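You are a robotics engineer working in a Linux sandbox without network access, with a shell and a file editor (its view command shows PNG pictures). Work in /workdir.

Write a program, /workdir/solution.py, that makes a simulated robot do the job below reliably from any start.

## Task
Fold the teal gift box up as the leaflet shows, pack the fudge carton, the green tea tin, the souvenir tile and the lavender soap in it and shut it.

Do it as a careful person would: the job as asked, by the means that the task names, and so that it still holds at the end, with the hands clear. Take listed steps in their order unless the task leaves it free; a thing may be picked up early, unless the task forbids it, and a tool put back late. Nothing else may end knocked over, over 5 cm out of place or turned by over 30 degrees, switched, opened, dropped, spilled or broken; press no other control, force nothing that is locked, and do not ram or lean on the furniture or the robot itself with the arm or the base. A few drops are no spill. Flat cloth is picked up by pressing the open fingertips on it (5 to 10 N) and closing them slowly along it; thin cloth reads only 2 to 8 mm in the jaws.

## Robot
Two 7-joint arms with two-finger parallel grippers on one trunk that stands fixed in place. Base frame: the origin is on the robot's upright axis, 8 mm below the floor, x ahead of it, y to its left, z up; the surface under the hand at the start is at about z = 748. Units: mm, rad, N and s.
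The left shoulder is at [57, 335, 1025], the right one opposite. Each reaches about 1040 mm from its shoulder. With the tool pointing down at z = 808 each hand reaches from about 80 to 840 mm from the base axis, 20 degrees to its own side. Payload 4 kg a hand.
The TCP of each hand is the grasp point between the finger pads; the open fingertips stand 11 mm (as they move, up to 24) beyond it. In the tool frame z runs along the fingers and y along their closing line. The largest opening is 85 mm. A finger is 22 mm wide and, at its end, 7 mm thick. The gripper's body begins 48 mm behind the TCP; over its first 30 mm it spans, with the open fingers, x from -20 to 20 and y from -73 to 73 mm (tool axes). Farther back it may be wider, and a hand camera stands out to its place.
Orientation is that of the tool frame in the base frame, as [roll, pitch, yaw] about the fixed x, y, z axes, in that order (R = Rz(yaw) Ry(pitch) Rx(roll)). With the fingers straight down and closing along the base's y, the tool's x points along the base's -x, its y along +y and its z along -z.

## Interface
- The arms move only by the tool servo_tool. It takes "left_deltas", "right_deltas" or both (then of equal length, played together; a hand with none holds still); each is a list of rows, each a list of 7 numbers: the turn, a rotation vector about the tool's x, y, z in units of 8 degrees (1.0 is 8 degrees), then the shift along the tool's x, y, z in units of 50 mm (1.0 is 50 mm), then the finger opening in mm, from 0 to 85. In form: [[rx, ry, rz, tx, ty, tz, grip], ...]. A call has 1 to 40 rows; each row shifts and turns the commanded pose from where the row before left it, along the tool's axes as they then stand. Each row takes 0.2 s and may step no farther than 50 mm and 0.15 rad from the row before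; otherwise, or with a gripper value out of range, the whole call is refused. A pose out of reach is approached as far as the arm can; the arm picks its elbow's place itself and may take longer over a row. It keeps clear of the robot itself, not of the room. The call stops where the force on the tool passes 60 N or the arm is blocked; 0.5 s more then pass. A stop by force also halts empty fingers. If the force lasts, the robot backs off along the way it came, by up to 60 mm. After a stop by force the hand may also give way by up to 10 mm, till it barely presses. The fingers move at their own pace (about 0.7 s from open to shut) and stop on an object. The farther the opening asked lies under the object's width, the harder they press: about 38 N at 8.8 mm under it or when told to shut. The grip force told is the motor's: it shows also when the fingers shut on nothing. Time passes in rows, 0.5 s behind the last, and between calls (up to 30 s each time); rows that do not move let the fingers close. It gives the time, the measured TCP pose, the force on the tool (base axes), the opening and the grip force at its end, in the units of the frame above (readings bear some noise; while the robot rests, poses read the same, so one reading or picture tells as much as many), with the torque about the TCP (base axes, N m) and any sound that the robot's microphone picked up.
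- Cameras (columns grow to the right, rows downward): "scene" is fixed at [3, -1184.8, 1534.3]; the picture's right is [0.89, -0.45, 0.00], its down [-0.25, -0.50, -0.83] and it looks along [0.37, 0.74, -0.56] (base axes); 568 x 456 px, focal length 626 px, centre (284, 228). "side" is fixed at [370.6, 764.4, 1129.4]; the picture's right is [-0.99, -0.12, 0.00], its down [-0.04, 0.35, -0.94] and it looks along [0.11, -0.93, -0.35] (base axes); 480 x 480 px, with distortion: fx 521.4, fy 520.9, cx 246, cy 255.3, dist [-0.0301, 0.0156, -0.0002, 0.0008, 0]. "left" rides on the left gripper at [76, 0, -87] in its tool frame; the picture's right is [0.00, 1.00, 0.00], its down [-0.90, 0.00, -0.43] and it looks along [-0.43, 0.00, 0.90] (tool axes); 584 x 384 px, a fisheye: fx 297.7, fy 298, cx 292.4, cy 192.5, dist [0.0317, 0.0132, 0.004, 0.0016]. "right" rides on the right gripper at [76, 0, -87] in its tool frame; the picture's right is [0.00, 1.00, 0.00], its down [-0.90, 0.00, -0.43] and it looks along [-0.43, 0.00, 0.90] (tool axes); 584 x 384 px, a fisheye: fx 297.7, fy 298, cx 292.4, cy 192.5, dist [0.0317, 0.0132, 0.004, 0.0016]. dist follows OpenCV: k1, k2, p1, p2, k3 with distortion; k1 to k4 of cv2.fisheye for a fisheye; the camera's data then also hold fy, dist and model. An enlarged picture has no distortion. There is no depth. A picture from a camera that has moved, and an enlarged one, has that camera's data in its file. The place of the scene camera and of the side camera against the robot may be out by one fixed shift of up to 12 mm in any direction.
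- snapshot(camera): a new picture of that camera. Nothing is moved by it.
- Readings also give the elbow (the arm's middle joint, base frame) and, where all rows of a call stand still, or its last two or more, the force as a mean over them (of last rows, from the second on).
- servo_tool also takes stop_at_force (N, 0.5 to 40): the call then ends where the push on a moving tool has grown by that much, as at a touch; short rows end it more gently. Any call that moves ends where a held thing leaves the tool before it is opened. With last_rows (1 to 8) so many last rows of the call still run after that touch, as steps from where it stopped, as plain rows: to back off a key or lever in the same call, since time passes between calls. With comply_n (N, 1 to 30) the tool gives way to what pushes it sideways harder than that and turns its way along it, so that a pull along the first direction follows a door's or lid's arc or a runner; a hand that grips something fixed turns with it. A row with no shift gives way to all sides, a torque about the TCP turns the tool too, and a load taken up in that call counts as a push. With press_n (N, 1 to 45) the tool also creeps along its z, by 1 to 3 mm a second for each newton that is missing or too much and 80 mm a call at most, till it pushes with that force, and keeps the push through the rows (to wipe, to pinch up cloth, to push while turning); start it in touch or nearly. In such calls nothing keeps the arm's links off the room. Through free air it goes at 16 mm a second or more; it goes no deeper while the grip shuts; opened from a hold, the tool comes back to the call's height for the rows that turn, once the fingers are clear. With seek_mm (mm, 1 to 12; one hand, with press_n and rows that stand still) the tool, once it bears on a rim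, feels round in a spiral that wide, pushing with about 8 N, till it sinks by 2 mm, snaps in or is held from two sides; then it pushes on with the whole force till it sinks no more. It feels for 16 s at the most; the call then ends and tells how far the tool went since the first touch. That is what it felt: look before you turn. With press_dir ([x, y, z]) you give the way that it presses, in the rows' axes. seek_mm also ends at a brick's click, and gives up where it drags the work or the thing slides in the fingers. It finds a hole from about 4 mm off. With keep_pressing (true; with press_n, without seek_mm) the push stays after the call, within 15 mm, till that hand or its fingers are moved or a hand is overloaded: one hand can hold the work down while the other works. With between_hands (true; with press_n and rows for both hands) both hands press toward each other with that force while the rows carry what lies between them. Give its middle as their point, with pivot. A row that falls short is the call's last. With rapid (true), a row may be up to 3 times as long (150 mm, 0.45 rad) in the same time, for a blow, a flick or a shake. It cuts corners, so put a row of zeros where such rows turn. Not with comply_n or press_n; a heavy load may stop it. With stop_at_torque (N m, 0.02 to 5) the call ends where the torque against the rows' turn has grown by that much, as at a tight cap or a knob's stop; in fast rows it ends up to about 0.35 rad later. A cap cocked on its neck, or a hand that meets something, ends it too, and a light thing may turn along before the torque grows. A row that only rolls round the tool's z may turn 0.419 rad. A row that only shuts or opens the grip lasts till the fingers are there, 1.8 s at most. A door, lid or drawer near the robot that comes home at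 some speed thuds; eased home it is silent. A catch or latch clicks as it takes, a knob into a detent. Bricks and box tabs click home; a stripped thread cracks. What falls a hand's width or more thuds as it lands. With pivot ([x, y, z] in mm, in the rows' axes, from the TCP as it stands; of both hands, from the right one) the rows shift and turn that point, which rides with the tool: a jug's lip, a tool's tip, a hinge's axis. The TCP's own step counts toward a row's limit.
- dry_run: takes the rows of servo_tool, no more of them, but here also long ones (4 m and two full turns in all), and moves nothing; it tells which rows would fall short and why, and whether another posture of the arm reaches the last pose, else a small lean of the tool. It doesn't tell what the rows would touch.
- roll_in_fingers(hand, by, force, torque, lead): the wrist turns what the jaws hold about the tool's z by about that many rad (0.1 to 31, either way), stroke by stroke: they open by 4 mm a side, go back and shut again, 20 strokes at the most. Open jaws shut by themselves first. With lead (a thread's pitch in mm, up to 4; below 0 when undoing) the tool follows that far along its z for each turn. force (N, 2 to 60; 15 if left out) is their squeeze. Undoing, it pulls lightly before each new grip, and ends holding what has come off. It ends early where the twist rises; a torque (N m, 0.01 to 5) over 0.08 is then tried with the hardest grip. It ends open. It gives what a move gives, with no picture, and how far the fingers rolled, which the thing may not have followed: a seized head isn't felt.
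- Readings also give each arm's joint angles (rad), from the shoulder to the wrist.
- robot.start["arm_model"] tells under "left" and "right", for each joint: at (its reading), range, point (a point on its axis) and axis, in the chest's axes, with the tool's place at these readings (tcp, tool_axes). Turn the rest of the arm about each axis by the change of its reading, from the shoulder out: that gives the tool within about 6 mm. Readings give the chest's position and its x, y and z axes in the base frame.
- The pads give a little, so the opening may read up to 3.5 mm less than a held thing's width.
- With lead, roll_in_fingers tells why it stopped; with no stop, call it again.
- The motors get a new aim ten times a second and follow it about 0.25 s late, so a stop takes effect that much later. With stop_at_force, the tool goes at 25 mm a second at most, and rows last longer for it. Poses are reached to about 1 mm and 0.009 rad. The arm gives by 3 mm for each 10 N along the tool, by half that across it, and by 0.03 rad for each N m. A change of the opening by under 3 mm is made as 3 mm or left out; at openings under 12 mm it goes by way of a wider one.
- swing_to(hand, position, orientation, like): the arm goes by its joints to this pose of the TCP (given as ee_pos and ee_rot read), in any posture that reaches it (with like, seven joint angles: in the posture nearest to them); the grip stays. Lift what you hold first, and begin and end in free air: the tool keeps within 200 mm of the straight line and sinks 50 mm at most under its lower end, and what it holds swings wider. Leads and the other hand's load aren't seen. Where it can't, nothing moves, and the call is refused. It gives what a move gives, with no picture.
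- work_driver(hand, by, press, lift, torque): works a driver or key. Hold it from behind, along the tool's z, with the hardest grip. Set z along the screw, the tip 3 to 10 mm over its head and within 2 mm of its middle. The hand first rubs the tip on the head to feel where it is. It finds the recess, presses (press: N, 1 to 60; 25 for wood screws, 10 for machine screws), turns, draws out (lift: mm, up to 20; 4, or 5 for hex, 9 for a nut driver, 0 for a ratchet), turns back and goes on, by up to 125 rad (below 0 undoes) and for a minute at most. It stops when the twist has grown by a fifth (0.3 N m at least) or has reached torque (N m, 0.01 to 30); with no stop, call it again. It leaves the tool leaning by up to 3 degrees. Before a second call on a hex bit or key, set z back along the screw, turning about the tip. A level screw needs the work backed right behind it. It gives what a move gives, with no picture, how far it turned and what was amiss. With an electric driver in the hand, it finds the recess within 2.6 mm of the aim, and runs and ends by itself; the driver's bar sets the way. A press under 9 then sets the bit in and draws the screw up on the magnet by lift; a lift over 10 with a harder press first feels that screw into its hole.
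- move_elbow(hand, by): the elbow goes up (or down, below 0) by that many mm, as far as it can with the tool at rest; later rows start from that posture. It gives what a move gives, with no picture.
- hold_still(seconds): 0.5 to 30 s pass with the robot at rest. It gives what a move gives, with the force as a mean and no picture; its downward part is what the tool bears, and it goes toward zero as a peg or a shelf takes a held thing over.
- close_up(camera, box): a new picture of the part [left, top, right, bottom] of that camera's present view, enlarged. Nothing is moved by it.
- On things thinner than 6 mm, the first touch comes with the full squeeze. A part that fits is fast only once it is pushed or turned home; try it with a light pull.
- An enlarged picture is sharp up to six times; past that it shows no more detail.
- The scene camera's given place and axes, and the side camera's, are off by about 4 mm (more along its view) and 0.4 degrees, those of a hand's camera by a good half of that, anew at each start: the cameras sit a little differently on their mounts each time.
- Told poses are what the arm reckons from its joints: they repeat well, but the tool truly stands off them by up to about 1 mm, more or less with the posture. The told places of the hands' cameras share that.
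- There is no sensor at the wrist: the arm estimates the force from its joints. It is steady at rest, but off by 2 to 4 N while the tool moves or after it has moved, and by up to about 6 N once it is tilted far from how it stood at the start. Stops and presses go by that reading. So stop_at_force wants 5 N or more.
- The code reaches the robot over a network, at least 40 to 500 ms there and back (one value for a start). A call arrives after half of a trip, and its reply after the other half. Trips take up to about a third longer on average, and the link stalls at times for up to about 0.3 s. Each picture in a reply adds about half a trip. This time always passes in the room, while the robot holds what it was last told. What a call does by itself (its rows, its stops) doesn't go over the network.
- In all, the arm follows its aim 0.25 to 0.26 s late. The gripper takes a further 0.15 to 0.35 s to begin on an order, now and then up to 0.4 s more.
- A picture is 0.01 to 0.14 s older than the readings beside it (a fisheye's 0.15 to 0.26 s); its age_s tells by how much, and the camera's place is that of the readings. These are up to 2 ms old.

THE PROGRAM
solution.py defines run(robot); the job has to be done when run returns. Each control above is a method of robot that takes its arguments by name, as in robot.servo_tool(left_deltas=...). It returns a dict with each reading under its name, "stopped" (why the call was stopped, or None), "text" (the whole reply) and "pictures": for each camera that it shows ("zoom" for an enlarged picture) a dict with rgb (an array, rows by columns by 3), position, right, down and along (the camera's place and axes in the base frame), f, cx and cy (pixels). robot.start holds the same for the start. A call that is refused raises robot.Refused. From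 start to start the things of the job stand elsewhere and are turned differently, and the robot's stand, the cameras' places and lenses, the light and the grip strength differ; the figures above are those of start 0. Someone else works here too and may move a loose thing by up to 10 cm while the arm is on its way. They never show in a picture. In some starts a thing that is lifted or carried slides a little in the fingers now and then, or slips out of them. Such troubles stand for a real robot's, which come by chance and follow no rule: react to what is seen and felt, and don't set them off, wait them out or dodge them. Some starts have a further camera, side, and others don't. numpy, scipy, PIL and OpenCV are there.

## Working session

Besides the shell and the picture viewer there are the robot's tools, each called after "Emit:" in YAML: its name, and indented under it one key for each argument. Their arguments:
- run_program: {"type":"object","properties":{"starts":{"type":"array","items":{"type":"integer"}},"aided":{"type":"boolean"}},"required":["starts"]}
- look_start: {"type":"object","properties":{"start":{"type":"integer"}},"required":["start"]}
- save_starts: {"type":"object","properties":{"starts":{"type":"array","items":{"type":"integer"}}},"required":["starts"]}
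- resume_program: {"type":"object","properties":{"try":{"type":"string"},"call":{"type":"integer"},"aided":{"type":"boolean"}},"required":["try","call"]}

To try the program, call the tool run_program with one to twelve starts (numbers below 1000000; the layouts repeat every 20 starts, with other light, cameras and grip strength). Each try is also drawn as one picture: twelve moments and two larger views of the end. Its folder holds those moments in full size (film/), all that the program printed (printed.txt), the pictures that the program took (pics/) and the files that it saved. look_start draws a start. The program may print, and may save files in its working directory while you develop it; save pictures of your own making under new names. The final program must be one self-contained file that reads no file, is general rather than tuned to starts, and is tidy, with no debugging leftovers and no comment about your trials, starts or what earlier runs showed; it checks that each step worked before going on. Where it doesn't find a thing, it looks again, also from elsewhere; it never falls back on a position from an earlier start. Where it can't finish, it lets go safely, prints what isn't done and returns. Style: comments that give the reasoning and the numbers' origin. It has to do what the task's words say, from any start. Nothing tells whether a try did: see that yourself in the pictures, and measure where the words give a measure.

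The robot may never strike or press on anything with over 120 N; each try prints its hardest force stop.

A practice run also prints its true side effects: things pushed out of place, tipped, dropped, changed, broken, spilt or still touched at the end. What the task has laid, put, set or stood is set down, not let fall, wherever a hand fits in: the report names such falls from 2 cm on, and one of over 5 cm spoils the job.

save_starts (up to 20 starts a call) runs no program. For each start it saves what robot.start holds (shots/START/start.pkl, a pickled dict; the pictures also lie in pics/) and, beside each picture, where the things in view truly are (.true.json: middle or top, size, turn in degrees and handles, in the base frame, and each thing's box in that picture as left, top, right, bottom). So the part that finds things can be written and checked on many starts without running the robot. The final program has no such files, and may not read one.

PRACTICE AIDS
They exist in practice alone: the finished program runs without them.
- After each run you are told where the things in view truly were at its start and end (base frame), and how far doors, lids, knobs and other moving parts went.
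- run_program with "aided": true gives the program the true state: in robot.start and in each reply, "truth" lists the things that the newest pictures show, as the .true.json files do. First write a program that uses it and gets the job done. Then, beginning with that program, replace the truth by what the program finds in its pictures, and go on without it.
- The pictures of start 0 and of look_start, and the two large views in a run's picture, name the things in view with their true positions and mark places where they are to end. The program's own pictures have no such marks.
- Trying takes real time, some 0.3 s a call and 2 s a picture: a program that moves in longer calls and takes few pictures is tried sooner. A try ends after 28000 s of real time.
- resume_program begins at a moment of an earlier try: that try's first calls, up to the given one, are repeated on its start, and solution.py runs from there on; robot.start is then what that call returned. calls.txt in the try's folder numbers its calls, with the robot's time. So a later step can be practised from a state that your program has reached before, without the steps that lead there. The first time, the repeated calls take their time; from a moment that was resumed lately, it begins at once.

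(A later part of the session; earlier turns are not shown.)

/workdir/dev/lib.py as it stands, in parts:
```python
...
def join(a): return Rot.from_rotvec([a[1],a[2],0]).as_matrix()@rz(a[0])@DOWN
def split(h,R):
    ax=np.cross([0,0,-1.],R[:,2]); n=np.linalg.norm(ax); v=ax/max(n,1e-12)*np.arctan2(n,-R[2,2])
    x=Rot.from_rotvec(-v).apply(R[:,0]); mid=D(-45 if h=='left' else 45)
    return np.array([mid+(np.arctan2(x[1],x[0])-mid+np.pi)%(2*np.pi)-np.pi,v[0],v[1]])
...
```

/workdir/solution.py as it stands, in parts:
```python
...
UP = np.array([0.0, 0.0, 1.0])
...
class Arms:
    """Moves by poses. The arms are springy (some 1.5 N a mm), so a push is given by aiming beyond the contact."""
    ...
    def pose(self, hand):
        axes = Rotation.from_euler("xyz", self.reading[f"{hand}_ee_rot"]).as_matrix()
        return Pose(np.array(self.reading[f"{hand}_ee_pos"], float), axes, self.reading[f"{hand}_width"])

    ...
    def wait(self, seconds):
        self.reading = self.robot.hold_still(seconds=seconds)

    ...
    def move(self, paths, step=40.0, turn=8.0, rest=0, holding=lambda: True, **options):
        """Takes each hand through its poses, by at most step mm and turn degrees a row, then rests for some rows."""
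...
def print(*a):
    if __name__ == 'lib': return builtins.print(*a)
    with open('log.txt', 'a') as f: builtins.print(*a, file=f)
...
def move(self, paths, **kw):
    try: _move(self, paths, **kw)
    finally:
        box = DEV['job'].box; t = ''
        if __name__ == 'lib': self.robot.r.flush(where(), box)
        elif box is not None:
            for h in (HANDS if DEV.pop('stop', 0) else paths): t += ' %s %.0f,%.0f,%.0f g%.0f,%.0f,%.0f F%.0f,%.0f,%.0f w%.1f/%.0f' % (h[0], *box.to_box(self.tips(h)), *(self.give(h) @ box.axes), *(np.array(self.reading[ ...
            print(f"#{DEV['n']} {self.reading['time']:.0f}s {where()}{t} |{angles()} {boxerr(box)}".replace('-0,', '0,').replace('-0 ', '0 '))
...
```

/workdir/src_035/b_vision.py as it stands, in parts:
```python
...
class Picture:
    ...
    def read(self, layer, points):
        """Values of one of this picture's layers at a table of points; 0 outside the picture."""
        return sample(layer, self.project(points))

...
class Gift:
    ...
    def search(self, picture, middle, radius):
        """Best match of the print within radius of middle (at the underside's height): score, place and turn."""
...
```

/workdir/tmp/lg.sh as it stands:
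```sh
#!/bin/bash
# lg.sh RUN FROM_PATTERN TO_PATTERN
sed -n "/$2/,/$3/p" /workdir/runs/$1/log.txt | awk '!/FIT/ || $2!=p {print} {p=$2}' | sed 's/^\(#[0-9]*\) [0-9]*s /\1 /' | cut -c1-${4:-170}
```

Emit:
run_program:
  starts: [206,200,217]
  aided: true

```text
start 206: the program ran to its end; ended at 324 s after 142 calls; force stops 0; side effects: gr box is still touched; picture: runs/038_start206/film.png
truly, at the start (base frame, mm): teal gift box middle [518.0, 81.0, 744.0], turned 167.0 degrees; fudge carton middle [579.0, 422.0, 752.0], turned 13.0 degrees; teal gift box inside top [517.0, 80.0, 745.0], turned 167.0 degrees; green tea tin middle [487.0, 356.0, 753.0], turned 79.0 degrees; souvenir tile middle [329.0, 357.0, 750.0], turned -107.0 degrees; lavender soap middle [502.0, -327.0, 752.0], turned -103.0 degrees; teal gift box right back ear middle [377.0, -2.0, 744.0], turned to 0.0 degrees (shut 90.0, open 0.0); teal gift box right lid wing middle [362.0, -116.0, 744.0], turned to 0.0 degrees (shut 90.0, open 0.0); teal gift box back wall middle [492.0, -30.0, 744.0], turned to -0.0 degrees (shut 90.0, open 0.0); teal gift box lid middle [468.0, -136.0, 744.0], turned to 0.0 degrees (shut 90.0, open 0.0); teal gift box right side middle [401.0, 108.0, 744.0], turned to 0.0 degrees (shut 90.0, open 0.0); teal gift box inner wall middle [556.0, 253.0, 744.0], turned to -0.0 degrees (shut 90.0, open 0.0); teal gift box lid flap middle [445.0, -238.0, 744.0], turned to 0.0 degrees (shut 90.0, open 0.0); teal gift box wall top middle [550.0, 223.0, 744.0], turned to -0.0 degrees (shut 90.0, open 0.0); teal gift box right front ear middle [426.0, 217.0, 744.0], turned to -0.0 degrees (shut 90.0, open 0.0); teal gift box left lid wing middle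 [573.0, -164.0, 744.0], turned to 0.0 degrees (shut 90.0, open 0.0)
truly, at the end (base frame, mm): teal gift box middle [479.0, 54.0, 744.0], turned -178.0 degrees; fudge carton middle [579.0, 422.0, 752.0], turned 13.0 degrees; teal gift box inside top [480.0, 52.0, 745.0], turned -178.0 degrees; green tea tin middle [487.0, 356.0, 753.0], turned 79.0 degrees; souvenir tile middle [329.0, 357.0, 750.0], turned -107.0 degrees; lavender soap middle [505.0, -394.0, 752.0], turned -103.0 degrees; teal gift box wall top middle [476.0, 138.0, 800.0], turned to 81.5 degrees (shut 90.0, open 0.0); teal gift box back wall middle [484.0, -60.0, 744.0], turned to 0.0 degrees (shut 90.0, open 0.0); teal gift box inner wall middle [476.0, 134.0, 773.0], turned to 97.7 degrees (shut 90.0, open 0.0); teal gift box front wall middle [476.0, 141.0, 772.0], turned to 89.5 degrees (shut 90.0, open 0.0); teal gift box left front ear middle [539.0, 140.0, 772.0], turned to 89.6 degrees (shut 90.0, open 0.0); teal gift box right front ear middle [414.0, 135.0, 772.0], turned to 89.6 degrees (shut 90.0, open 0.0); teal gift box right back ear middle [386.0, -61.0, 771.0], turned to -12.6 degrees (shut 90.0, open 0.0); teal gift box left back ear middle [582.0, -54.0, 771.0], turned to -13.1 degrees (shut 90.0, open 0.0); teal gift box right side middle [388.0, 51.0, 772.0], turned to 89.3 degrees (shut 90.0, open 0.0); teal gift box left side middle [571.0, 58.0, 772.0], turned to 89.2 degrees (shut 90.0, open 0.0)
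truly, parts that move: teal gift box right back ear turns from 90 (shut) to 0 (open) degrees: 0 at the start, -28.3 to 0.1 on the way, -12.6 at the end; teal gift box right lid wing turns from 90 (shut) to 0 (open) degrees: 0 at the start, 0 to 0 on the way, 0 at the end; teal gift box back wall turns from 90 (shut) to 0 (open) degrees: -0 at the start, -0 to 1.8 on the way, 0 at the end; teal gift box lid turns from 90 (shut) to 0 (open) degrees: 0 at the start, -0.2 to 0 on the way, -0 at the end; teal gift box right side turns from 90 (shut) to 0 (open) degrees: 0 at the start, 0 to 147 on the way, 89.3 at the end; teal gift box inner wall turns from 90 (shut) to 0 (open) degrees: -0 at the start, -3.9 to 109.4 on the way, 97.7 at the end; teal gift box lid flap turns from 90 (shut) to 0 (open) degrees: 0 at the start, 0 to 0 on the way, 0 at the end; teal gift box wall top turns from 90 (shut) to 0 (open) degrees: -0 at the start, -0 to 98.3 on the way, 81.5 at the end

start 200: the program ran to its end; ended at 294 s after 131 calls; force stops 0; side effects: gr box is still touched; picture: runs/038_start200/film.png
truly, at the start (base frame, mm): teal gift box middle [434.0, -49.0, 739.0], turned -175.0 degrees; fudge carton middle [442.0, 276.0, 747.0], turned -109.0 degrees; teal gift box inside top [434.0, -51.0, 740.0], turned -175.0 degrees; green tea tin middle [688.0, 128.0, 748.0], turned 38.0 degrees; souvenir tile middle [597.0, 207.0, 745.0], turned 145.0 degrees; lavender soap middle [480.0, -574.0, 747.0], turned -66.0 degrees; teal gift box lid middle [452.0, -272.0, 739.0], turned to 0.0 degrees (shut 90.0, open 0.0); teal gift box left lid wing middle [560.0, -267.0, 739.0], turned to 0.0 degrees (shut 90.0, open 0.0); teal gift box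 back wall middle [443.0, -163.0, 739.0], turned to -0.0 degrees (shut 90.0, open 0.0); teal gift box left back ear middle [561.0, -152.0, 739.0], turned to 0.0 degrees (shut 90.0, open 0.0); teal gift box inner wall middle [419.0, 126.0, 739.0], turned to -0.0 degrees (shut 90.0, open 0.0); teal gift box lid flap middle [460.0, -376.0, 739.0], turned to 0.0 degrees (shut 90.0, open 0.0); teal gift box right lid wing middle [344.0, -284.0, 739.0], turned to 0.0 degrees (shut 90.0, open 0.0); teal gift box wall top middle [422.0, 95.0, 739.0], turned to -0.0 degrees (shut 90.0, open 0.0); teal gift box left front ear middle [543.0, 73.0, 739.0], turned to -0.0 degrees (shut 90.0, open 0.0); teal gift box right back ear middle [324.0, -171.0, 739.0], turned to 0.0 degrees (shut 90.0, open 0.0)
truly, at the end (base frame, mm): teal gift box middle [428.0, 3.0, 739.0], turned -179.0 degrees; fudge carton middle [445.0, 323.0, 747.0], turned -109.0 degrees; teal gift box inside top [428.0, 1.0, 740.0], turned -179.0 degrees; green tea tin middle [688.0, 128.0, 748.0], turned 38.0 degrees; souvenir tile middle [597.0, 207.0, 745.0], turned 145.0 degrees; lavender soap middle [480.0, -574.0, 747.0], turned -66.0 degrees; teal gift box wall top middle [427.0, 87.0, 794.0], turned to 83.9 degrees (shut 90.0, open 0.0); teal gift box back wall middle [430.0, -111.0, 739.0], turned to 0.4 degrees (shut 90.0, open 0.0); teal gift box inner wall middle [427.0, 83.0, 768.0], turned to 95.3 degrees (shut 90.0, open 0.0); teal gift box front wall middle [427.0, 90.0, 767.0], turned to 89.5 degrees (shut 90.0, open 0.0); teal gift box right front ear middle [365.0, 86.0, 767.0], turned to 89.6 degrees (shut 90.0, open 0.0); teal gift box left front ear middle [489.0, 87.0, 767.0], turned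 to 89.6 degrees (shut 90.0, open 0.0); teal gift box left back ear middle [529.0, -107.0, 766.0], turned to -14.3 degrees (shut 90.0, open 0.0); teal gift box right back ear middle [330.0, -110.0, 766.0], turned to -16.4 degrees (shut 90.0, open 0.0); teal gift box right side middle [337.0, 2.0, 767.0], turned to 90.0 degrees (shut 90.0, open 0.0); teal gift box left side middle [520.0, 4.0, 767.0], turned to 89.5 degrees (shut 90.0, open 0.0)
truly, parts that move: teal gift box lid turns from 90 (shut) to 0 (open) degrees: 0 at the start, -0.5 to 0 on the way, -0.5 at the end; teal gift box left lid wing turns from 90 (shut) to 0 (open) degrees: 0 at the start, 0 to 0 on the way, 0 at the end; teal gift box back wall turns from 90 (shut) to 0 (open) degrees: -0 at the start, -0 to 1.4 on the way, 0.4 at the end; teal gift box left back ear turns from 90 (shut) to 0 (open) degrees: 0 at the start, -31.9 to 0 on the way, -14.3 at the end; teal gift box inner wall turns from 90 (shut) to 0 (open) degrees: -0 at the start, -2.3 to 109.7 on the way, 95.3 at the end; teal gift box lid flap turns from 90 (shut) to 0 (open) degrees: 0 at the start, 0 to 0 on the way, 0 at the end; teal gift box right lid wing turns from 90 (shut) to 0 (open) degrees: 0 at the start, 0 to 0 on the way, 0 at the end; teal gift box wall top turns from 90 (shut) to 0 (open) degrees: -0 at the start, -0 to 98.3 on the way, 83.9 at the end

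start 217: the program ran to its end; ended at 358 s after 144 calls; force stops 0; side effects: gr box is still touched; picture: runs/038_start217/film.png
truly, at the start (base frame, mm): teal gift box middle [551.0, 85.0, 742.0], turned 142.0 degrees; fudge carton middle [595.0, 492.0, 750.0], turned 114.0 degrees; teal gift box inside top [550.0, 83.0, 743.0], turned 142.0 degrees; green tea tin middle [802.0, 356.0, 751.0], turned 13.0 degrees; souvenir tile middle [489.0, 305.0, 748.0], turned 106.0 degrees; lavender soap middle [523.0, -279.0, 750.0], turned -90.0 degrees; teal gift box back wall middle [481.0, -5.0, 742.0], turned to -0.0 degrees (shut 90.0, open 0.0); teal gift box lid middle [414.0, -91.0, 742.0], turned to 0.0 degrees (shut 90.0, open 0.0); teal gift box left lid wing middle [497.0, -161.0, 742.0], turned to 0.0 degrees (shut 90.0, open 0.0); teal gift box left back ear middle [576.0, -77.0, 742.0], turned to 0.0 degrees (shut 90.0, open 0.0); teal gift box right lid wing middle [326.0, -28.0, 742.0], turned to 0.0 degrees (shut 90.0, open 0.0); teal gift box right back ear middle [388.0, 69.0, 742.0], turned to 0.0 degrees (shut 90.0, open 0.0); teal gift box lid flap middle [350.0, -174.0, 742.0], turned to 0.0 degrees (shut 90.0, open 0.0); teal gift box right front ear middle [526.0, 247.0, 742.0], turned to -0.0 degrees (shut 90.0, open 0.0); teal gift box left side middle [645.0, 11.0, 742.0], turned to -0.0 degrees (shut 90.0, open 0.0); teal gift box right side middle [457.0, 158.0, 742.0], turned to 0.0 degrees (shut 90.0, open 0.0)
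truly, at the end (base frame, mm): teal gift box middle [491.0, 65.0, 742.0], turned -179.0 degrees; fudge carton middle [595.0, 492.0, 750.0], turned 114.0 degrees; teal gift box inside top [491.0, 63.0, 743.0], turned -179.0 degrees; green tea tin middle [802.0, 356.0, 751.0], turned 13.0 degrees; souvenir tile middle [491.0, 384.0, 748.0], turned 106.0 degrees; lavender soap middle [519.0, -380.0, 750.0], turned -90.0 degrees; teal gift box wall top middle [490.0, 148.0, 797.0], turned to 83.9 degrees (shut 90.0, open 0.0); teal gift box back wall middle [492.0, -49.0, 742.0], turned to 0.0 degrees (shut 90.0, open 0.0); teal gift box inner wall middle [490.0, 145.0, 771.0], turned to 95.3 degrees (shut 90.0, open 0.0); teal gift box front wall middle [490.0, 152.0, 770.0], turned to 89.5 degrees (shut 90.0, open 0.0); teal gift box right front ear middle [428.0, 148.0, 769.0], turned to 89.6 degrees (shut 90.0, open 0.0); teal gift box left front ear middle [552.0, 149.0, 770.0], turned to 89.6 degrees (shut 90.0, open 0.0); teal gift box left back ear middle [591.0, -46.0, 769.0], turned to -14.7 degrees (shut 90.0, open 0.0); teal gift box right back ear middle [391.0, -47.0, 770.0], turned to -20.0 degrees (shut 90.0, open 0.0); teal gift box left side middle [582.0, 66.0, 770.0], turned to 89.9 degrees (shut 90.0, open 0.0); teal gift box right side middle [399.0, 64.0, 770.0], turned to 90.3 degrees (shut 90.0, open 0.0)
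truly, parts that move: teal gift box back wall turns from 90 (shut) to 0 (open) degrees: -0 at the start, -0 to 2 on the way, 0 at the end; teal gift box lid turns from 90 (shut) to 0 (open) degrees: 0 at the start, -0.2 to 0 on the way, -0 at the end; teal gift box left lid wing turns from 90 (shut) to 0 (open) degrees: 0 at the start, 0 to 0 on the way, 0 at the end; teal gift box left back ear turns from 90 (shut) to 0 (open) degrees: 0 at the start, -33 to 0 on the way, -14.7 at the end; teal gift box right lid wing turns from 90 (shut) to 0 (open) degrees: 0 at the start, 0 to 0 on the way, 0 at the end; teal gift box right back ear turns from 90 (shut) to 0 (open) degrees: 0 at the start, -42.8 to 0.1 on the way, -20 at the end; teal gift box lid flap turns from 90 (shut) to 0 (open) degrees: 0 at the start, 0 to 0 on the way, 0 at the end; teal gift box right front ear turns from 90 (shut) to 0 (open) degrees: -0 at the start, -42.8 to 143.5 on the way, 89.6 at the end
```

```bash
cd /workdir && for s in 206 200 217; do echo == $s; tmp/lg.sh 038_start$s 'STEP 5' 'FAILED' 150 | tail -12; done; sed -n 118,150p runs/036_start206/calls.txt | tr '\n' ';'; ls runs/036_start206/pics | tr '\n' ' ' | cut -c1-1500
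```

```text
== 206
#133 lock_inner_wall:1133 l 0,-82,10 g0,-5,1 F3,-6,1 w9.3/42 | fw=90 iw=109 fs=89 wt=71 true(0,1,0 -0.0°)
#134 lock_inner_wall:1137 l 0,-83,12 g0,-1,3 F2,-1,1 w10.5/42 | iw=102 wt=79 true(0,1,0 -0.0° t1)
   NOTE heard: click, click
#135 lock_inner_wall:1137 l -1,-83,13 g0,-1,3 F3,-2,1 w9.9/42 | iw=100 wt=80 true(0,1,0 -0.0° t1)
#136 lock_inner_wall:1141 l 0,-83,9 g0,0,-1 F0,1,-5 w9.3/42 | true(0,1,0 -0.0°)
#137 lock_inner_wall:1142 l 0,-83,10 g0,0,0 F1,-1,-2 w25.2/0 | true(0,1,0 -0.0°)
#138 lock_inner_wall:1143 l 0,-83,75 g0,0,0 F3,0,-3 w25.2/0 | true(0,1,0 -0.0°)
#139 lock_inner_wall:1145 l 48,-110,156 g0,0,0 F1,0,-5 w84.9/0 | true(0,1,0 -0.0°)
  FIT #140 lock_inner_wall:1145 n=88 x=479.4 y=55.7 h=-87.7 fw=88.6 true(1,2,-0 -0.3°) 
#141 lock_inner_wall:1149 l 1,-83,71 g0,0,0 F2,-1,-2 w0.0/33 | true(1,2,0 -0.3°)
#142 lock_inner_wall:1150 l 0,-84,69 g0,0,0 F2,0,-5 w0.0/34 | iw=98 wt=82 true(1,2,0 -0.3°)
DONE t=324 call 142
== 200
#122 lock_inner_wall:1132 l 0,-73,10 g0,0,1 F1,1,3 w32.8/1 | iw=57 true(1,1,0 0.3°)
#123 lock_inner_wall:1133 l 0,-83,10 g0,-5,1 F1,-7,6 w9.2/43 | iw=110 wt=70 true(1,1,0 0.3°)
   NOTE heard: click, click
#124 lock_inner_wall:1137 l 0,-83,11 g0,-1,2 F4,-3,5 w10.0/42 | iw=101 wt=80 true(1,1,0 0.3° t1)
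#125 lock_inner_wall:1141 l 0,-83,9 g0,0,-1 F1,3,0 w9.2/43 | true(1,1,0 0.3°)
#126 lock_inner_wall:1142 l 0,-83,10 g0,0,-1 F1,1,0 w25.2/0 | true(1,1,0 0.3°)
#127 lock_inner_wall:1143 l 0,-83,75 g0,0,0 F0,-1,1 w25.2/0 | true(1,1,0 0.3°)
#128 lock_inner_wall:1145 l 48,-110,157 g0,0,1 F1,0,0 w85.2/0 | true(1,1,0 0.3°)
  FIT #129 lock_inner_wall:1145 n=83 x=427.3 y=4.6 h=-89.2 fw=88.3 true(-1,2,-0 0.2°) 
#130 lock_inner_wall:1149 l 0,-82,70 g0,0,0 F1,0,1 w0.0/32 | true(-1,2,0 0.2°)
#131 lock_inner_wall:1150 l 0,-83,69 g0,0,1 F0,0,1 w0.0/32 | iw=95 wt=84 true(-1,2,0 0.2°)
DONE t=294 call 131
== 217
#135 lock_inner_wall:1133 l 0,-78,9 g0,-1,0 F0,-3,0 w20.8/21 | iw=85 wt=82 true(0,-1,0 0.5°)
#136 lock_inner_wall:1137 l 0,-85,11 g0,-2,1 F1,-5,0 w11.6/20 | fw=90 iw=103 wt=77 true(0,-1,0 0.5°)
   NOTE heard: click, click
#137 lock_inner_wall:1137 l 0,-85,11 g0,-2,1 F1,-6,0 w11.6/21 | iw=100 wt=81 true(-1,-1,0 0.5° t1)
#138 lock_inner_wall:1141 l 0,-84,10 g0,-1,0 F-2,-3,-2 w9.2/21 | true(-1,-1,0 0.5°)
#139 lock_inner_wall:1142 l 0,-84,11 g0,-1,0 F-2,-1,-2 w25.6/0 | iw=98 true(-1,-1,0 0.5°)
#140 lock_inner_wall:1143 l 0,-84,76 g0,0,1 F0,-1,-2 w25.6/0 | true(-1,-1,0 0.5°)
#141 lock_inner_wall:1145 l 48,-110,155 g0,0,0 F0,-1,0 w84.8/0 | true(-1,-1,0 0.5°)
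  FIT #142 lock_inner_wall:1145 n=85 x=489.5 y=66.0 h=-89.3 fw=88.4 true(-1,1,-0 0.3°) 
#143 lock_inner_wall:1149 l 0,-82,71 g0,0,0 F0,-1,-1 w0.0/17 | true(-1,1,0 0.3°)
#144 lock_inner_wall:1150 l 0,-84,69 g0,0,0 F0,-1,-2 w0.0/17 | iw=95 wt=84 true(-1,1,0 0.3°)
DONE t=358 call 144
118 285.3 s servo_tool;119 286.9 s servo_tool;120 288.2 s servo_tool;121 289.6 s servo_tool;122 291.4 s servo_tool;123 293.8 s servo_tool;124 296.5 s servo_tool;125 299.3 s servo_tool;126 302.1 s servo_tool;127 304.9 s servo_tool;128 307.7 s servo_tool;129 310.4 s servo_tool;130 311.4 s servo_tool;131 313.6 s servo_tool;132 314.8 s servo_tool;133 316.4 s servo_tool;134 316.5 s snapshot;135 318.0 s servo_tool;136 320.4 s servo_tool;137 322.1 s servo_tool;138 322.2 s snapshot;139 325.0 s servo_tool;140 326.6 s servo_tool;141 328.1 s servo_tool;142 329.3 s servo_tool;143 332.4 s servo_tool;144 333.6 s servo_tool;145 333.7 s snapshot;146 336.0 s servo_tool;147 339.6 s servo_tool;148 346.1 s hold_still;149 348.1 s servo_tool;150 349.7 s servo_tool;000_left.json 000_left.png 000_right.json 000_right.png 000_scene.json 000_scene.png 000_side.json 000_side.png 005_left.json 005_left.png 006_right.json 006_right.png 009_left.json 009_left.png 010_right.json 010_right.png 014_right.json 014_right.png 017_right.json 017_right.png 030_left.json 030_left.png 031_right.json 031_right.png 041_left.json 041_left.png 042_right.json 042_right.png 045_left.json 045_left.png 046_right.json 046_right.png 052_left.json 052_left.png 061_left.json 061_left.png 071_left.json 071_left.png 079_left.json 079_left.png 087_left.json 087_left.png 096_left.json 096_left.png 103_left.json 103_left.png 114_left.json 114_left.png 124_left.json 124_left.png 127_left.json 127_left.png 141_left.json 141_left.png 166_left.json 166_left.png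 170_left.json 170_left.png 178_right.json 178_right.png 184_right.json 184_right.png 191_right.json 191_right.png 207_left.json 207_left.png 214_left.json 214_left.png 216_left.json 216_left.png 235_right.json 235_right.png 240_left.json 240_left.png 242_left.json 242_left.png 244_left.json 244_left.png 256_left.json 256_left.png 258_left.json 258_left.png 270_left.json 270_left.png 272_left.json 272_left.png 285_right.json 285_right.png 287_right.json 287_right.png 299_left.json 299_left.png 302_left.json 302_left.png 314_left.json 314_left.png 323_left.json 323_left.png 
```

```bash
cd /workdir && cat > dev/e_seat.py <<'E'

def run(robot):
    arms = Arms(robot); h = "left"
    arms.aim[h] = arms.aim[h]._replace(grip=0)
    top = arms.aim[h]
    def tell(what):
        r = arms.reading
        heard = [l for l in r["text"].split("\n") if l.startswith("heard")]
        T = {t["name"]: t for c in ("left", "right") for t in robot.snapshot(camera=c).get("truth") or []}
        with open("log.txt", "a") as f:
            print(what, "z=%.1f" % (70 + arms.pose(h).position[2] - top.position[2]), np.round(r[h + "_contact_force"]), heard,
                  [T.get("teal gift box " + k, {}).get("now") for k in ("front wall", "wall top", "inner wall")], file=f)
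    def go(z, **kw):
        arms.move({h: [top._replace(position=top.position + UP * (z - 70))]}, step=5, **kw); tell(f"to {z}")
    tell("start")
    go(49); go(68)
    arms.wait(5); tell("wait")
    go(45, rest=2); arms.wait(8); tell("held"); go(68)
    arms.wait(10); tell("wait")
    go(41, rest=2); arms.wait(12); tell("held"); go(68)
    arms.wait(20); tell("wait")
E
cat src/*.py dev/e_seat.py > solution.py
```

```text
(no output)
```

Emit:
resume_program:
  try: "036_start206"
  call: 135
  aided: true

```text
start 206: the program ran to its end; ended at 389 s after 35 calls; force stops 0; side effects: gr box is still touched; picture: runs/039_start206/film.png
truly, at the start (base frame, mm): teal gift box middle [518.0, 81.0, 744.0], turned 167.0 degrees; fudge carton middle [579.0, 422.0, 752.0], turned 13.0 degrees; teal gift box inside top [517.0, 80.0, 745.0], turned 167.0 degrees; green tea tin middle [487.0, 356.0, 753.0], turned 79.0 degrees; souvenir tile middle [329.0, 357.0, 750.0], turned -107.0 degrees; lavender soap middle [502.0, -327.0, 752.0], turned -103.0 degrees; teal gift box right back ear middle [377.0, -2.0, 744.0], turned to 0.0 degrees (shut 90.0, open 0.0); teal gift box right lid wing middle [362.0, -116.0, 744.0], turned to 0.0 degrees (shut 90.0, open 0.0); teal gift box back wall middle [492.0, -30.0, 744.0], turned to -0.0 degrees (shut 90.0, open 0.0); teal gift box lid middle [468.0, -136.0, 744.0], turned to 0.0 degrees (shut 90.0, open 0.0); teal gift box right side middle [401.0, 108.0, 744.0], turned to 0.0 degrees (shut 90.0, open 0.0); teal gift box inner wall middle [556.0, 253.0, 744.0], turned to -0.0 degrees (shut 90.0, open 0.0); teal gift box lid flap middle [445.0, -238.0, 744.0], turned to 0.0 degrees (shut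 90.0, open 0.0); teal gift box wall top middle [550.0, 223.0, 744.0], turned to -0.0 degrees (shut 90.0, open 0.0); teal gift box right front ear middle [426.0, 217.0, 744.0], turned to -0.0 degrees (shut 90.0, open 0.0); teal gift box left lid wing middle [573.0, -164.0, 744.0], turned to 0.0 degrees (shut 90.0, open 0.0)
truly, at the end (base frame, mm): teal gift box middle [484.0, 54.0, 744.0], turned -180.0 degrees; fudge carton middle [579.0, 422.0, 752.0], turned 13.0 degrees; teal gift box inside top [484.0, 52.0, 745.0], turned -180.0 degrees; green tea tin middle [567.0, 328.0, 753.0], turned 79.0 degrees; souvenir tile middle [329.0, 357.0, 750.0], turned -107.0 degrees; lavender soap middle [506.0, -395.0, 752.0], turned -103.0 degrees; teal gift box wall top middle [483.0, 137.0, 799.0], turned to 87.9 degrees (shut 90.0, open 0.0); teal gift box back wall middle [485.0, -60.0, 744.0], turned to 0.0 degrees (shut 90.0, open 0.0); teal gift box inner wall middle [483.0, 133.0, 772.0], turned to 91.3 degrees (shut 90.0, open 0.0); teal gift box front wall middle [483.0, 141.0, 772.0], turned to 89.5 degrees (shut 90.0, open 0.0); teal gift box right front ear middle [421.0, 137.0, 772.0], turned to 89.6 degrees (shut 90.0, open 0.0); teal gift box left front ear middle [546.0, 138.0, 772.0], turned to 89.6 degrees (shut 90.0, open 0.0); teal gift box right back ear middle [386.0, -59.0, 771.0], turned to -12.5 degrees (shut 90.0, open 0.0); teal gift box left back ear middle [583.0, -57.0, 771.0], turned to -12.9 degrees (shut 90.0, open 0.0); teal gift box right side middle [392.0, 53.0, 772.0], turned to 89.1 degrees (shut 90.0, open 0.0); teal gift box left side middle [576.0, 54.0, 772.0], turned to 89.1 degrees (shut 90.0, open 0.0)
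truly, parts that move: teal gift box right back ear turns from 90 (shut) to 0 (open) degrees: 0 at the start, -27.9 to 0 on the way, -12.5 at the end; teal gift box right lid wing turns from 90 (shut) to 0 (open) degrees: 0 at the start, 0 to 0 on the way, 0 at the end; teal gift box back wall turns from 90 (shut) to 0 (open) degrees: -0 at the start, -0 to 1.7 on the way, 0 at the end; teal gift box lid turns from 90 (shut) to 0 (open) degrees: 0 at the start, -0.1 to 0 on the way, -0 at the end; teal gift box right side turns from 90 (shut) to 0 (open) degrees: 0 at the start, 0 to 146.9 on the way, 89.1 at the end; teal gift box inner wall turns from 90 (shut) to 0 (open) degrees: -0 at the start, -3.7 to 110.2 on the way, 91.3 at the end; teal gift box lid flap turns from 90 (shut) to 0 (open) degrees: 0 at the start, 0 to 0 on the way, 0 at the end; teal gift box wall top turns from 90 (shut) to 0 (open) degrees: -0 at the start, -0 to 87.9 on the way, 87.9 at the end
```

```bash
cd /workdir && cat runs/039_start206/log.txt
```

```text
start z=70.0 [-1. -2. -3.] [] [89.8, 70.7, 108.2]
to 49 z=58.4 [-5.  3. 17.] ['heard: click, click'] [90.4, 80.5, 98.7]
to 68 z=68.4 [-2. -1. -3.] [] [89.6, 80.6, 98.6]
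wait z=68.1 [-2. -1. -3.] [] [89.6, 80.6, 98.6]
to 45 z=58.1 [-8.  2. 23.] [] [90.5, 80.7, 98.4]
held z=58.0 [-8.  2. 23.] [] [90.5, 81.2, 97.9]
to 68 z=67.9 [-2.  0. -3.] [] [89.6, 81.3, 97.9]
wait z=67.6 [-3.  0. -3.] [] [89.5, 81.3, 97.9]
to 41 z=57.8 [-9.  4. 31.] [] [90.5, 84.4, 94.9]
held z=57.6 [-8.  4. 31.] [] [90.5, 87.9, 91.3]
to 68 z=68.0 [-4. -0. -3.] [] [89.5, 87.9, 91.3]
wait z=68.1 [-3. -1. -3.] [] [89.5, 87.9, 91.3]
```

```bash
cd /workdir
for d in runs/035_start*; do echo $d $(grep -c "click" $d/log.txt) $(sed -n '/STEP 5/,$p' $d/log.txt | grep -v "FIT\|LIK" | grep -o "^#[0-9]* [0-9]*s [a-z_]*:[0-9]*\|wt=[0-9]*\|click" | awk '/^#/{w=$3} /^wt/{printf "%s %s; ", w, $1} /click/{printf "CLICK "}' | sed 's/lock_inner_wall/L/g' | rev | cut -c1-330 | rev); done
```

```text
runs/035_start124 1
runs/035_start148 1
runs/035_start153 1
runs/035_start156 1
runs/035_start159 1
runs/035_start161 1
runs/035_start162 1
runs/035_start165 1bash: rev: command not found
bash: rev: command not found
bash: rev: command not found
bash: rev: command not found
bash: rev: command not found
bash: rev: command not found
bash: rev: command not found
bash: rev: command not found
bash: rev: command not found
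bash: rev: command not found
bash: rev: command not found
bash: rev: command not found
bash: rev: command not found
bash: rev: command not found
bash: rev: command not found
bash: rev: command not found
```

```bash
cd /workdir && tmp/lg.sh 035_start148 'STEP 6' 'STEP 8' 135 | grep -v "fold_ear\|fold_wing\|EAR\|LIK"; tmp/lg.sh 035_start148 'STEP 9' 'DONE' 190 | grep -v LIK
```

```text
== STEP 6 folding in the back ears after call 146 t=319
#147 hold_front_wall:1155 l 48,-130,185 g0,0,-1 F0,2,-1 w85.0/0 | true(1,2,-1 -0.1°)
  FIT #148 hold_front_wall:1155 n=124 x=488.3 y=65.1 h=-88.8 true(0,0,-1 -0.2°) 
#149 hold_front_wall:1156 l -1,-83,19 g-1,1,1 F-2,1,0 w45.1/0 | true(0,0,-1 -0.2°)
#150 hold_front_wall:1157 l -2,-83,17 g-1,0,1 F-2,1,2 w9.1/40 | true(0,0,-1 -0.2°)
#151 release_base:973 r 0,54,37 g0,-1,-2 F1,0,-1 w50.4/0 | true(0,1,-1 -0.2°)
#152 fold_back_ears:1170 r 1,109,108 g1,-1,-2 F0,0,1 w50.4/0 | true(0,0,-1 -0.2°)
#153 fold_back_ears:1173 l -2,-83,17 g-2,1,0 F-2,1,-1 w9.1/40 r 48,124,154 g0,-1,-1 F-2,0,-1 w85.0/0 | true(0,1,-1 0.0°)
#154 fold_back_ears:1174 r 48,124,154 g0,-1,-2 F-2,0,-1 w85.0/0 | true(0,1,-1 0.0°)
  FIT #155 fold_back_ears:1174 n=145 x=480.8 y=58.9 h=-90.0 true(1,-0,-1 -0.0°) 
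== STEP 7 folding up the back wall and the lid's wings and flap after call 167 t=364
#168 raise_lid:1201 r 0,361,91 g0,0,0 F0,0,2 w70.3/0 | true(1,-1,0 -0.0°)
#169 raise_lid:1202 l -2,-87,18 g-2,1,0 F-1,1,-3 w9.1/40 | true(1,-3,0 -0.0° t14)
#170 raise_lid:1203 r 0,287,66 g0,1,0 F0,1,1 w70.3/0 | true(1,-3,1 -0.0° t14)
#171 raise_lid:1204 l -2,-83,17 g-2,0,2 F0,-2,2 w9.1/40 | l=6 true(0,0,-1 -0.0°)
#172 raise_lid:1205 r 0,279,63 g0,1,0 F-1,4,3 w2.8/34 | l=8 true(1,0,-1 -0.0° t1)
#173 raise_lid:1207 r 2,88,203 g1,1,0 F0,4,3 w2.8/35 | l=6 true(1,0,-1 -0.0°)
#174 release_front_wall:1163 l -2,-83,18 g-1,0,2 F-1,1,-1 w35.3/0 | true(-1,-7,-1 -0.0°)
#175 release_front_wall:1164 l -1,-83,91 g-1,0,1 F-1,1,-1 w35.3/0 | true(-1,-7,-1 -0.0°)
#188 hold_front_wall:1155 l 48,-130,186 g0,0,0 F-1,3,1 w85.0/0 | true(-1,-10,-1 -0.0°)
  FIT #189 hold_front_wall:1155 n=73 x=483.3 y=69.4 h=-89.9 true(1,1,-1 -0.1°) 
#190 hold_front_wall:1156 l -2,-83,18 g-1,1,0 F1,2,1 w45.1/0 | true(1,1,-1 -0.1°)
#191 hold_front_wall:1157 l -1,-83,15 g0,0,0 F1,1,1 w9.1/39 | wt=82 true(1,0,-1 -0.1°)
#192 fold_flap:1237 r 0,206,166 g0,1,1 F-1,1,4 w2.8/35 | l=1 true(1,0,-1 -0.1°)
#193 fold_flap:1238 r 0,205,165 g0,0,0 F0,1,1 w24.1/0 | true(1,1,-1 -0.1°)
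#194 fold_flap:1239 r 0,223,189 g0,0,0 F-1,0,0 w24.1/0 | ns=89 true(1,1,-1 -0.1°)
#195 fold_flap:1240 r 1,222,188 g0,0,-1 F-1,0,1 w2.8/34 | true(1,1,-1 -0.1°)
#196 fold_flap:1243 r 0,283,87 g0,0,0 F0,2,2 w3.1/35 | f=108 true(2,0,-1 -0.1°)
#198 fold_flap:1245 r 0,216,186 g0,0,0 F-2,1,0 w3.1/34 | f=60 true(1,1,-1 -0.1°)
#199 fold_flap:1246 r 0,215,188 g0,0,0 F-1,0,-1 w39.9/0 | true(1,1,-1 -0.1°)
#200 fold_flap:1247 r 0,191,243 g0,-1,0 F-1,1,-3 w39.9/0 | fbe=83 nbe=84 true(1,1,-1 -0.1°)
#201 stand_lid:1258 r 1,265,51 g1,0,-1 F-1,2,1 w0.0/32 | l=-1 true(1,1,-1 -0.1°)
#202 stand_lid:1259 r 0,68,186 g0,0,0 F1,2,2 w0.0/33 | l=9 true(1,0,0 -0.1°)
#204 stand_lid:1261 r -1,361,145 g0,-1,0 F0,1,1 w0.0/32 | fbe=85 true(1,1,-1 -0.1°)
#205 stand_lid:1263 r 48,200,265 g0,0,0 F-1,0,1 w85.0/0 | true(1,1,-1 -0.1°)
  FIT #206 stand_lid:1263 n=153 x=482.7 y=68.4 h=-90.3 bw=39.3 f=60.0 true(1,0,-1 0.3°) 
#207 release_front_wall:1163 l -1,-84,17 g0,0,0 F1,0,-1 w35.3/0 | iw=97 true(1,-1,-1 0.3°)
#208 release_front_wall:1164 l 1,-83,91 g1,0,1 F0,-1,0 w35.3/0 | l=0 true(1,-1,-1 0.3°)
== STEP 8 packing the gifts after call 208 t=476
== STEP 9 shutting the lid after call 280 t=600
#281 tuck_flap:1462 l 0,-114,172 g0,0,0 F1,0,-1 w85.0/0 | true(1,1,-1 0.1°)
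  FIT #282 tuck_flap:1462 n=106 x=483.1 y=70.2 h=-90.0 true(0,1,-1 -0.0°) 
#283 tuck_flap:1464 l -1,-98,39 g-1,0,0 F-3,0,2 w60.5/0 r 0,339,118 g0,1,1 F-1,0,2 w85.0/0 | true(0,1,-1 -0.0°)
#284 tuck_flap:1466 r 1,279,66 g1,0,-1 F0,0,2 w85.0/0 | true(0,1,-1 -0.0°)
#285 tuck_flap:1467 r 0,109,67 g0,0,0 F-1,2,2 w85.0/0 | bw=90 fbe=90 l=4 nbe=90 true(0,1,-1 -0.0°)
#286 tuck_flap:1468 r 1,57,59 g1,0,0 F0,2,1 w86.1/1 | l=62 true(0,-1,-1 -0.0°)
#287 tuck_flap:1470 l -1,-104,122 g0,1,1 F-2,0,0 w60.5/0 | true(0,-6,-1 -0.0°)
#288 tuck_flap:1471 l -1,-72,88 g-1,0,0 F-2,-3,0 w60.5/1 | bw=85 l=70 f=111 true(0,-1,-1 -0.0°)
#289 tuck_flap:1472 l -1,-81,61 g-1,1,3 F-1,-1,11 w60.9/2 r 0,52,54 g0,0,2 F1,2,5 w85.8/1 | bw=88 l=78 f=106 true(0,-1,-1 -0.0°)
#290 tuck_flap:1473 r 0,49,52 g0,0,4 F1,2,7 w86.4/3 | l=84 f=104 true(0,-1,-1 -0.0°)
   NOTE stopped in row 3 (right hand): the held thing left the tool; the commanded pose is now the measured one
#292 tuck_flap:1474 l 0,-110,107 g0,0,0 F0,0,-2 w60.5/0 r 0,49,48 g0,0,1 F0,-1,1 w85.0/0 | l=87 f=92 true(0,-1,-1 -0.0°)
#293 lid_is_down:1449 l 0,-114,172 g0,0,0 F-2,1,-3 w85.0/0 | true(0,-1,-1 -0.0°)
  FIT #294 lid_is_down:1449 n=112 x=483.5 y=71.3 h=-89.6 l=84.6 true(0,0,-1 -0.4°) 
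#295 press_lid:1485 l -1,-66,108 g-1,0,0 F-1,1,0 w60.5/0 | true(0,0,-1 -0.4°)
#296 press_lid:1486 l 0,-66,58 g0,0,0 F0,2,3 w60.5/0 | l=93 f=87 true(0,0,-1 -0.4°)
#297 press_lid:1487 r 0,160,167 g0,-1,0 F-1,0,1 w85.0/0 | true(0,0,-1 -0.4°)
#298 stand_by:1355 r 57,450,300 g0,-1,0 F-1,-1,0 w85.0/0 | true(0,0,-1 -0.4°)
#300 press_lid:1490 l 0,-66,88 g0,0,0 F1,1,-1 w60.5/0 | true(0,0,-1 -0.4°)
#301 lid_is_down:1449 l 0,-114,172 g0,0,0 F0,1,-1 w85.0/0 | true(0,0,-1 -0.4°)
  FIT #302 lid_is_down:1449 n=88 x=483.4 y=71.5 h=-89.8 l=88.6 true(0,0,-1 -0.2°) 
#303 stand_by:1355 l 53,-309,300 g1,0,0 F-1,2,-2 w85.0/0 | true(0,0,-1 -0.2°)
DONE t=645 call 303
```

```bash
cd /workdir && cat > tmp/wt.py <<'E'
import sys,re,glob
for d in sys.argv[1:]:
    try: t=open(d+'/log.txt').read()
    except: continue
    if 'STEP 5' in t: t=t[t.index('STEP 5'):]
    out=[]; on='STEP 5' not in t
    for l in t.split('\n'):
        if 'click' in l: out.append('CLICK%d'%l.count('click')); on=True
        m=re.search(r'([a-z_]+):(\d+).* wt=(\d+)',l)
        if m:
            e='%s:%s=%s'%(''.join(w[0] for w in m[1].split('_')),m[2][-2:],m[3])
            if on: out.append(e)
            else: out=out[-1:]+[e]
    print(d[5:],' '.join(out))
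E
python3 tmp/wt.py runs/03[0125]_start*
```

```text
030_start100 liw:93=77 liw:93=79 CLICK2 liw:06=82 hfw:10=83
030_start101 liw:89=71 liw:93=78 CLICK2 liw:93=81 liw:06=83 ff:90=84
030_start102 liw:89=71 liw:93=78 CLICK2 liw:93=80 liw:06=83
030_start103 liw:89=73 liw:93=78 CLICK2 liw:93=80 hfw:10=81
030_start106 liw:85=96 liw:89=71 CLICK2 liw:93=80 liw:06=83 ff:90=84
030_start108 liw:89=74 liw:93=78 CLICK2 liw:93=80 hfw:10=82
030_start109 liw:87=97 liw:89=72 CLICK2 liw:93=80 liw:06=81 hfw:10=83
030_start113 liw:89=86 liw:93=70 CLICK2 liw:93=80 liw:06=83 hfw:10=84
030_start115 
030_start116 liw:89=71 liw:93=76 CLICK2 liw:93=80 liw:06=83 hfw:10=84
030_start118 liw:89=71 liw:93=79 CLICK2 liw:06=82 hfw:10=84
030_start119 liw:89=71 liw:93=77 CLICK2 liw:93=80 liw:06=82
031_start115 liw:08=98 liw:14=77 CLICK2 liw:18=80 liw:31=83 hfw:38=84
031_start121 
031_start122 liw:14=71 liw:18=78 CLICK2 liw:18=80 liw:31=82 hfw:38=84
031_start124 
031_start125 liw:18=76 liw:18=78 CLICK2 liw:18=80 rl:88=81
031_start127 liw:13=96 liw:14=71 CLICK2 liw:18=80 liw:31=83
031_start129 liw:14=71 liw:18=79 CLICK2 liw:18=81 liw:31=83
031_start130 liw:10=97 liw:14=71 CLICK2 liw:18=80 liw:31=85
031_start131 liw:08=98 liw:14=71 CLICK2 liw:18=80 liw:31=83
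031_start132 liw:12=97 liw:14=70 CLICK2 liw:18=79 liw:31=84
031_start134 liw:18=72 liw:18=76 CLICK2 liw:18=80 hfw:38=81
031_start137 liw:08=98 liw:14=71 CLICK2 liw:18=80 liw:31=82 hfw:38=84
032_start121 liw:20=97 liw:24=71 CLICK2 liw:28=80 hfw:48=82
032_start124 liw:18=98 liw:24=70 CLICK2 liw:28=80 hfw:48=81
032_start129 liw:24=71 liw:28=79 CLICK2 liw:28=81 liw:41=83
032_start132 liw:22=97 liw:24=71 CLICK2 liw:28=80 liw:41=83
032_start140 liw:18=98 liw:24=78 CLICK2 liw:28=80 liw:41=85
032_start143 liw:22=97 liw:24=71 CLICK2 liw:28=80 liw:41=83 hfw:48=84
032_start146 liw:24=91 liw:28=74 CLICK2 liw:28=79 liw:41=84
032_start148 liw:18=11 liw:23=8
032_start153 
032_start156 liw:22=96 liw:24=76 CLICK2 liw:28=80 liw:41=82
032_start158 liw:18=98 liw:24=71 CLICK2 liw:28=80 liw:41=84
032_start159 
035_start124 liw:33=71 liw:37=78 CLICK2 liw:37=80 liw:50=82
035_start148 liw:31=97 liw:33=72 CLICK2 liw:37=81 hfw:57=82
035_start153 liw:31=97 liw:33=80 CLICK2 liw:37=81 liw:50=83
035_start156 liw:33=86 liw:37=70 CLICK2 liw:37=80 hfw:57=81
035_start159 liw:31=97 liw:33=71 CLICK2 liw:37=80 liw:50=83
035_start161 liw:27=98 liw:33=82 CLICK2 liw:37=80 liw:50=82 hfw:57=83
035_start162 liw:31=97 liw:33=72 CLICK2 liw:37=80 hfw:57=82
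035_start165 liw:31=97 liw:33=71 CLICK2 liw:37=80 liw:50=82
```

```bash
cd /workdir && python3 - <<'E'
s=open('dev/e_seat.py').read()
s=s[:s.index('    tell("start")')]+'''    top = top._replace(position=top.position + (0, -4, 0))
    go(70)
    go(41, rest=2); arms.wait(2); tell("held 2"); arms.wait(5); tell("held 7"); go(68)
    arms.wait(10); tell("wait")
'''
open('dev/e_seat.py','w').write(s)
E
cat src/*.py dev/e_seat.py > solution.py
```

```text
(no output)
```

Emit:
resume_program:
  try: "036_start206"
  call: 135
  aided: true

```text
start 206: the program ran to its end; ended at 343 s after 18 calls; force stops 0; side effects: gr box is still touched; picture: runs/040_start206/film.png
truly, at the start (base frame, mm): teal gift box middle [518.0, 81.0, 744.0], turned 167.0 degrees; fudge carton middle [579.0, 422.0, 752.0], turned 13.0 degrees; teal gift box inside top [517.0, 80.0, 745.0], turned 167.0 degrees; green tea tin middle [487.0, 356.0, 753.0], turned 79.0 degrees; souvenir tile middle [329.0, 357.0, 750.0], turned -107.0 degrees; lavender soap middle [502.0, -327.0, 752.0], turned -103.0 degrees; teal gift box right back ear middle [377.0, -2.0, 744.0], turned to 0.0 degrees (shut 90.0, open 0.0); teal gift box right lid wing middle [362.0, -116.0, 744.0], turned to 0.0 degrees (shut 90.0, open 0.0); teal gift box back wall middle [492.0, -30.0, 744.0], turned to -0.0 degrees (shut 90.0, open 0.0); teal gift box lid middle [468.0, -136.0, 744.0], turned to 0.0 degrees (shut 90.0, open 0.0); teal gift box right side middle [401.0, 108.0, 744.0], turned to 0.0 degrees (shut 90.0, open 0.0); teal gift box inner wall middle [556.0, 253.0, 744.0], turned to -0.0 degrees (shut 90.0, open 0.0); teal gift box lid flap middle [445.0, -238.0, 744.0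], turned to 0.0 degrees (shut 90.0, open 0.0); teal gift box wall top middle [550.0, 223.0, 744.0], turned to -0.0 degrees (shut 90.0, open 0.0); teal gift box right front ear middle [426.0, 217.0, 744.0], turned to -0.0 degrees (shut 90.0, open 0.0); teal gift box left lid wing middle [573.0, -164.0, 744.0], turned to 0.0 degrees (shut 90.0, open 0.0)
truly, at the end (base frame, mm): teal gift box middle [483.0, 54.0, 744.0], turned -180.0 degrees; fudge carton middle [579.0, 422.0, 752.0], turned 13.0 degrees; teal gift box inside top [483.0, 52.0, 745.0], turned -180.0 degrees; green tea tin middle [567.0, 328.0, 753.0], turned 79.0 degrees; souvenir tile middle [329.0, 357.0, 750.0], turned -107.0 degrees; lavender soap middle [506.0, -395.0, 752.0], turned -103.0 degrees; teal gift box wall top middle [483.0, 137.0, 799.0], turned to 93.9 degrees (shut 90.0, open 0.0); teal gift box back wall middle [484.0, -60.0, 744.0], turned to 0.0 degrees (shut 90.0, open 0.0); teal gift box inner wall middle [483.0, 134.0, 771.0], turned to 85.4 degrees (shut 90.0, open 0.0); teal gift box front wall middle [483.0, 141.0, 772.0], turned to 89.5 degrees (shut 90.0, open 0.0); teal gift box right front ear middle [421.0, 137.0, 772.0], turned to 89.6 degrees (shut 90.0, open 0.0); teal gift box left front ear middle [545.0, 138.0, 772.0], turned to 89.6 degrees (shut 90.0, open 0.0); teal gift box right back ear middle [386.0, -59.0, 771.0], turned to -12.5 degrees (shut 90.0, open 0.0); teal gift box left back ear middle [582.0, -57.0, 771.0], turned to -12.9 degrees (shut 90.0, open 0.0); teal gift box right side middle [392.0, 53.0, 772.0], turned to 89.7 degrees (shut 90.0, open 0.0); teal gift box left side middle [575.0, 54.0, 772.0], turned to 89.7 degrees (shut 90.0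, open 0.0)
truly, parts that move: teal gift box right back ear turns from 90 (shut) to 0 (open) degrees: 0 at the start, -12.5 to 0 on the way, -12.5 at the end; teal gift box right lid wing turns from 90 (shut) to 0 (open) degrees: 0 at the start, 0 to 0 on the way, 0 at the end; teal gift box back wall turns from 90 (shut) to 0 (open) degrees: -0 at the start, -0 to -0 on the way, 0 at the end; teal gift box lid turns from 90 (shut) to 0 (open) degrees: 0 at the start, 0 to 0 on the way, 0 at the end; teal gift box right side turns from 90 (shut) to 0 (open) degrees: 0 at the start, 0 to 89.7 on the way, 89.7 at the end; teal gift box inner wall turns from 90 (shut) to 0 (open) degrees: -0 at the start, -0 to 108.2 on the way, 85.4 at the end; teal gift box lid flap turns from 90 (shut) to 0 (open) degrees: 0 at the start, 0 to 0 on the way, 0 at the end; teal gift box wall top turns from 90 (shut) to 0 (open) degrees: -0 at the start, -0 to 93.9 on the way, 93.9 at the end
```

```bash
cd /workdir && cat runs/040_start206/log.txt; cat > solution.py <<'E'
def run(robot):
    robot.snapshot(camera="scene")
E
```

```text
to 70 z=70.6 [-2.  0. -3.] [] [89.8, 70.7, 108.2]
to 41 z=57.3 [-13.   2.  28.] ['heard: click, click'] [90.5, 90.4, 88.9]
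held 2 z=57.0 [-12.   2.  28.] [] [90.5, 93.3, 86.2]
held 7 z=56.9 [-12.   2.  28.] [] [90.5, 93.9, 86.1]
to 68 z=68.1 [-2. -0. -4.] [] [89.5, 93.9, 85.4]
wait z=67.8 [-2. -0. -4.] [] [89.5, 93.9, 85.4]
```

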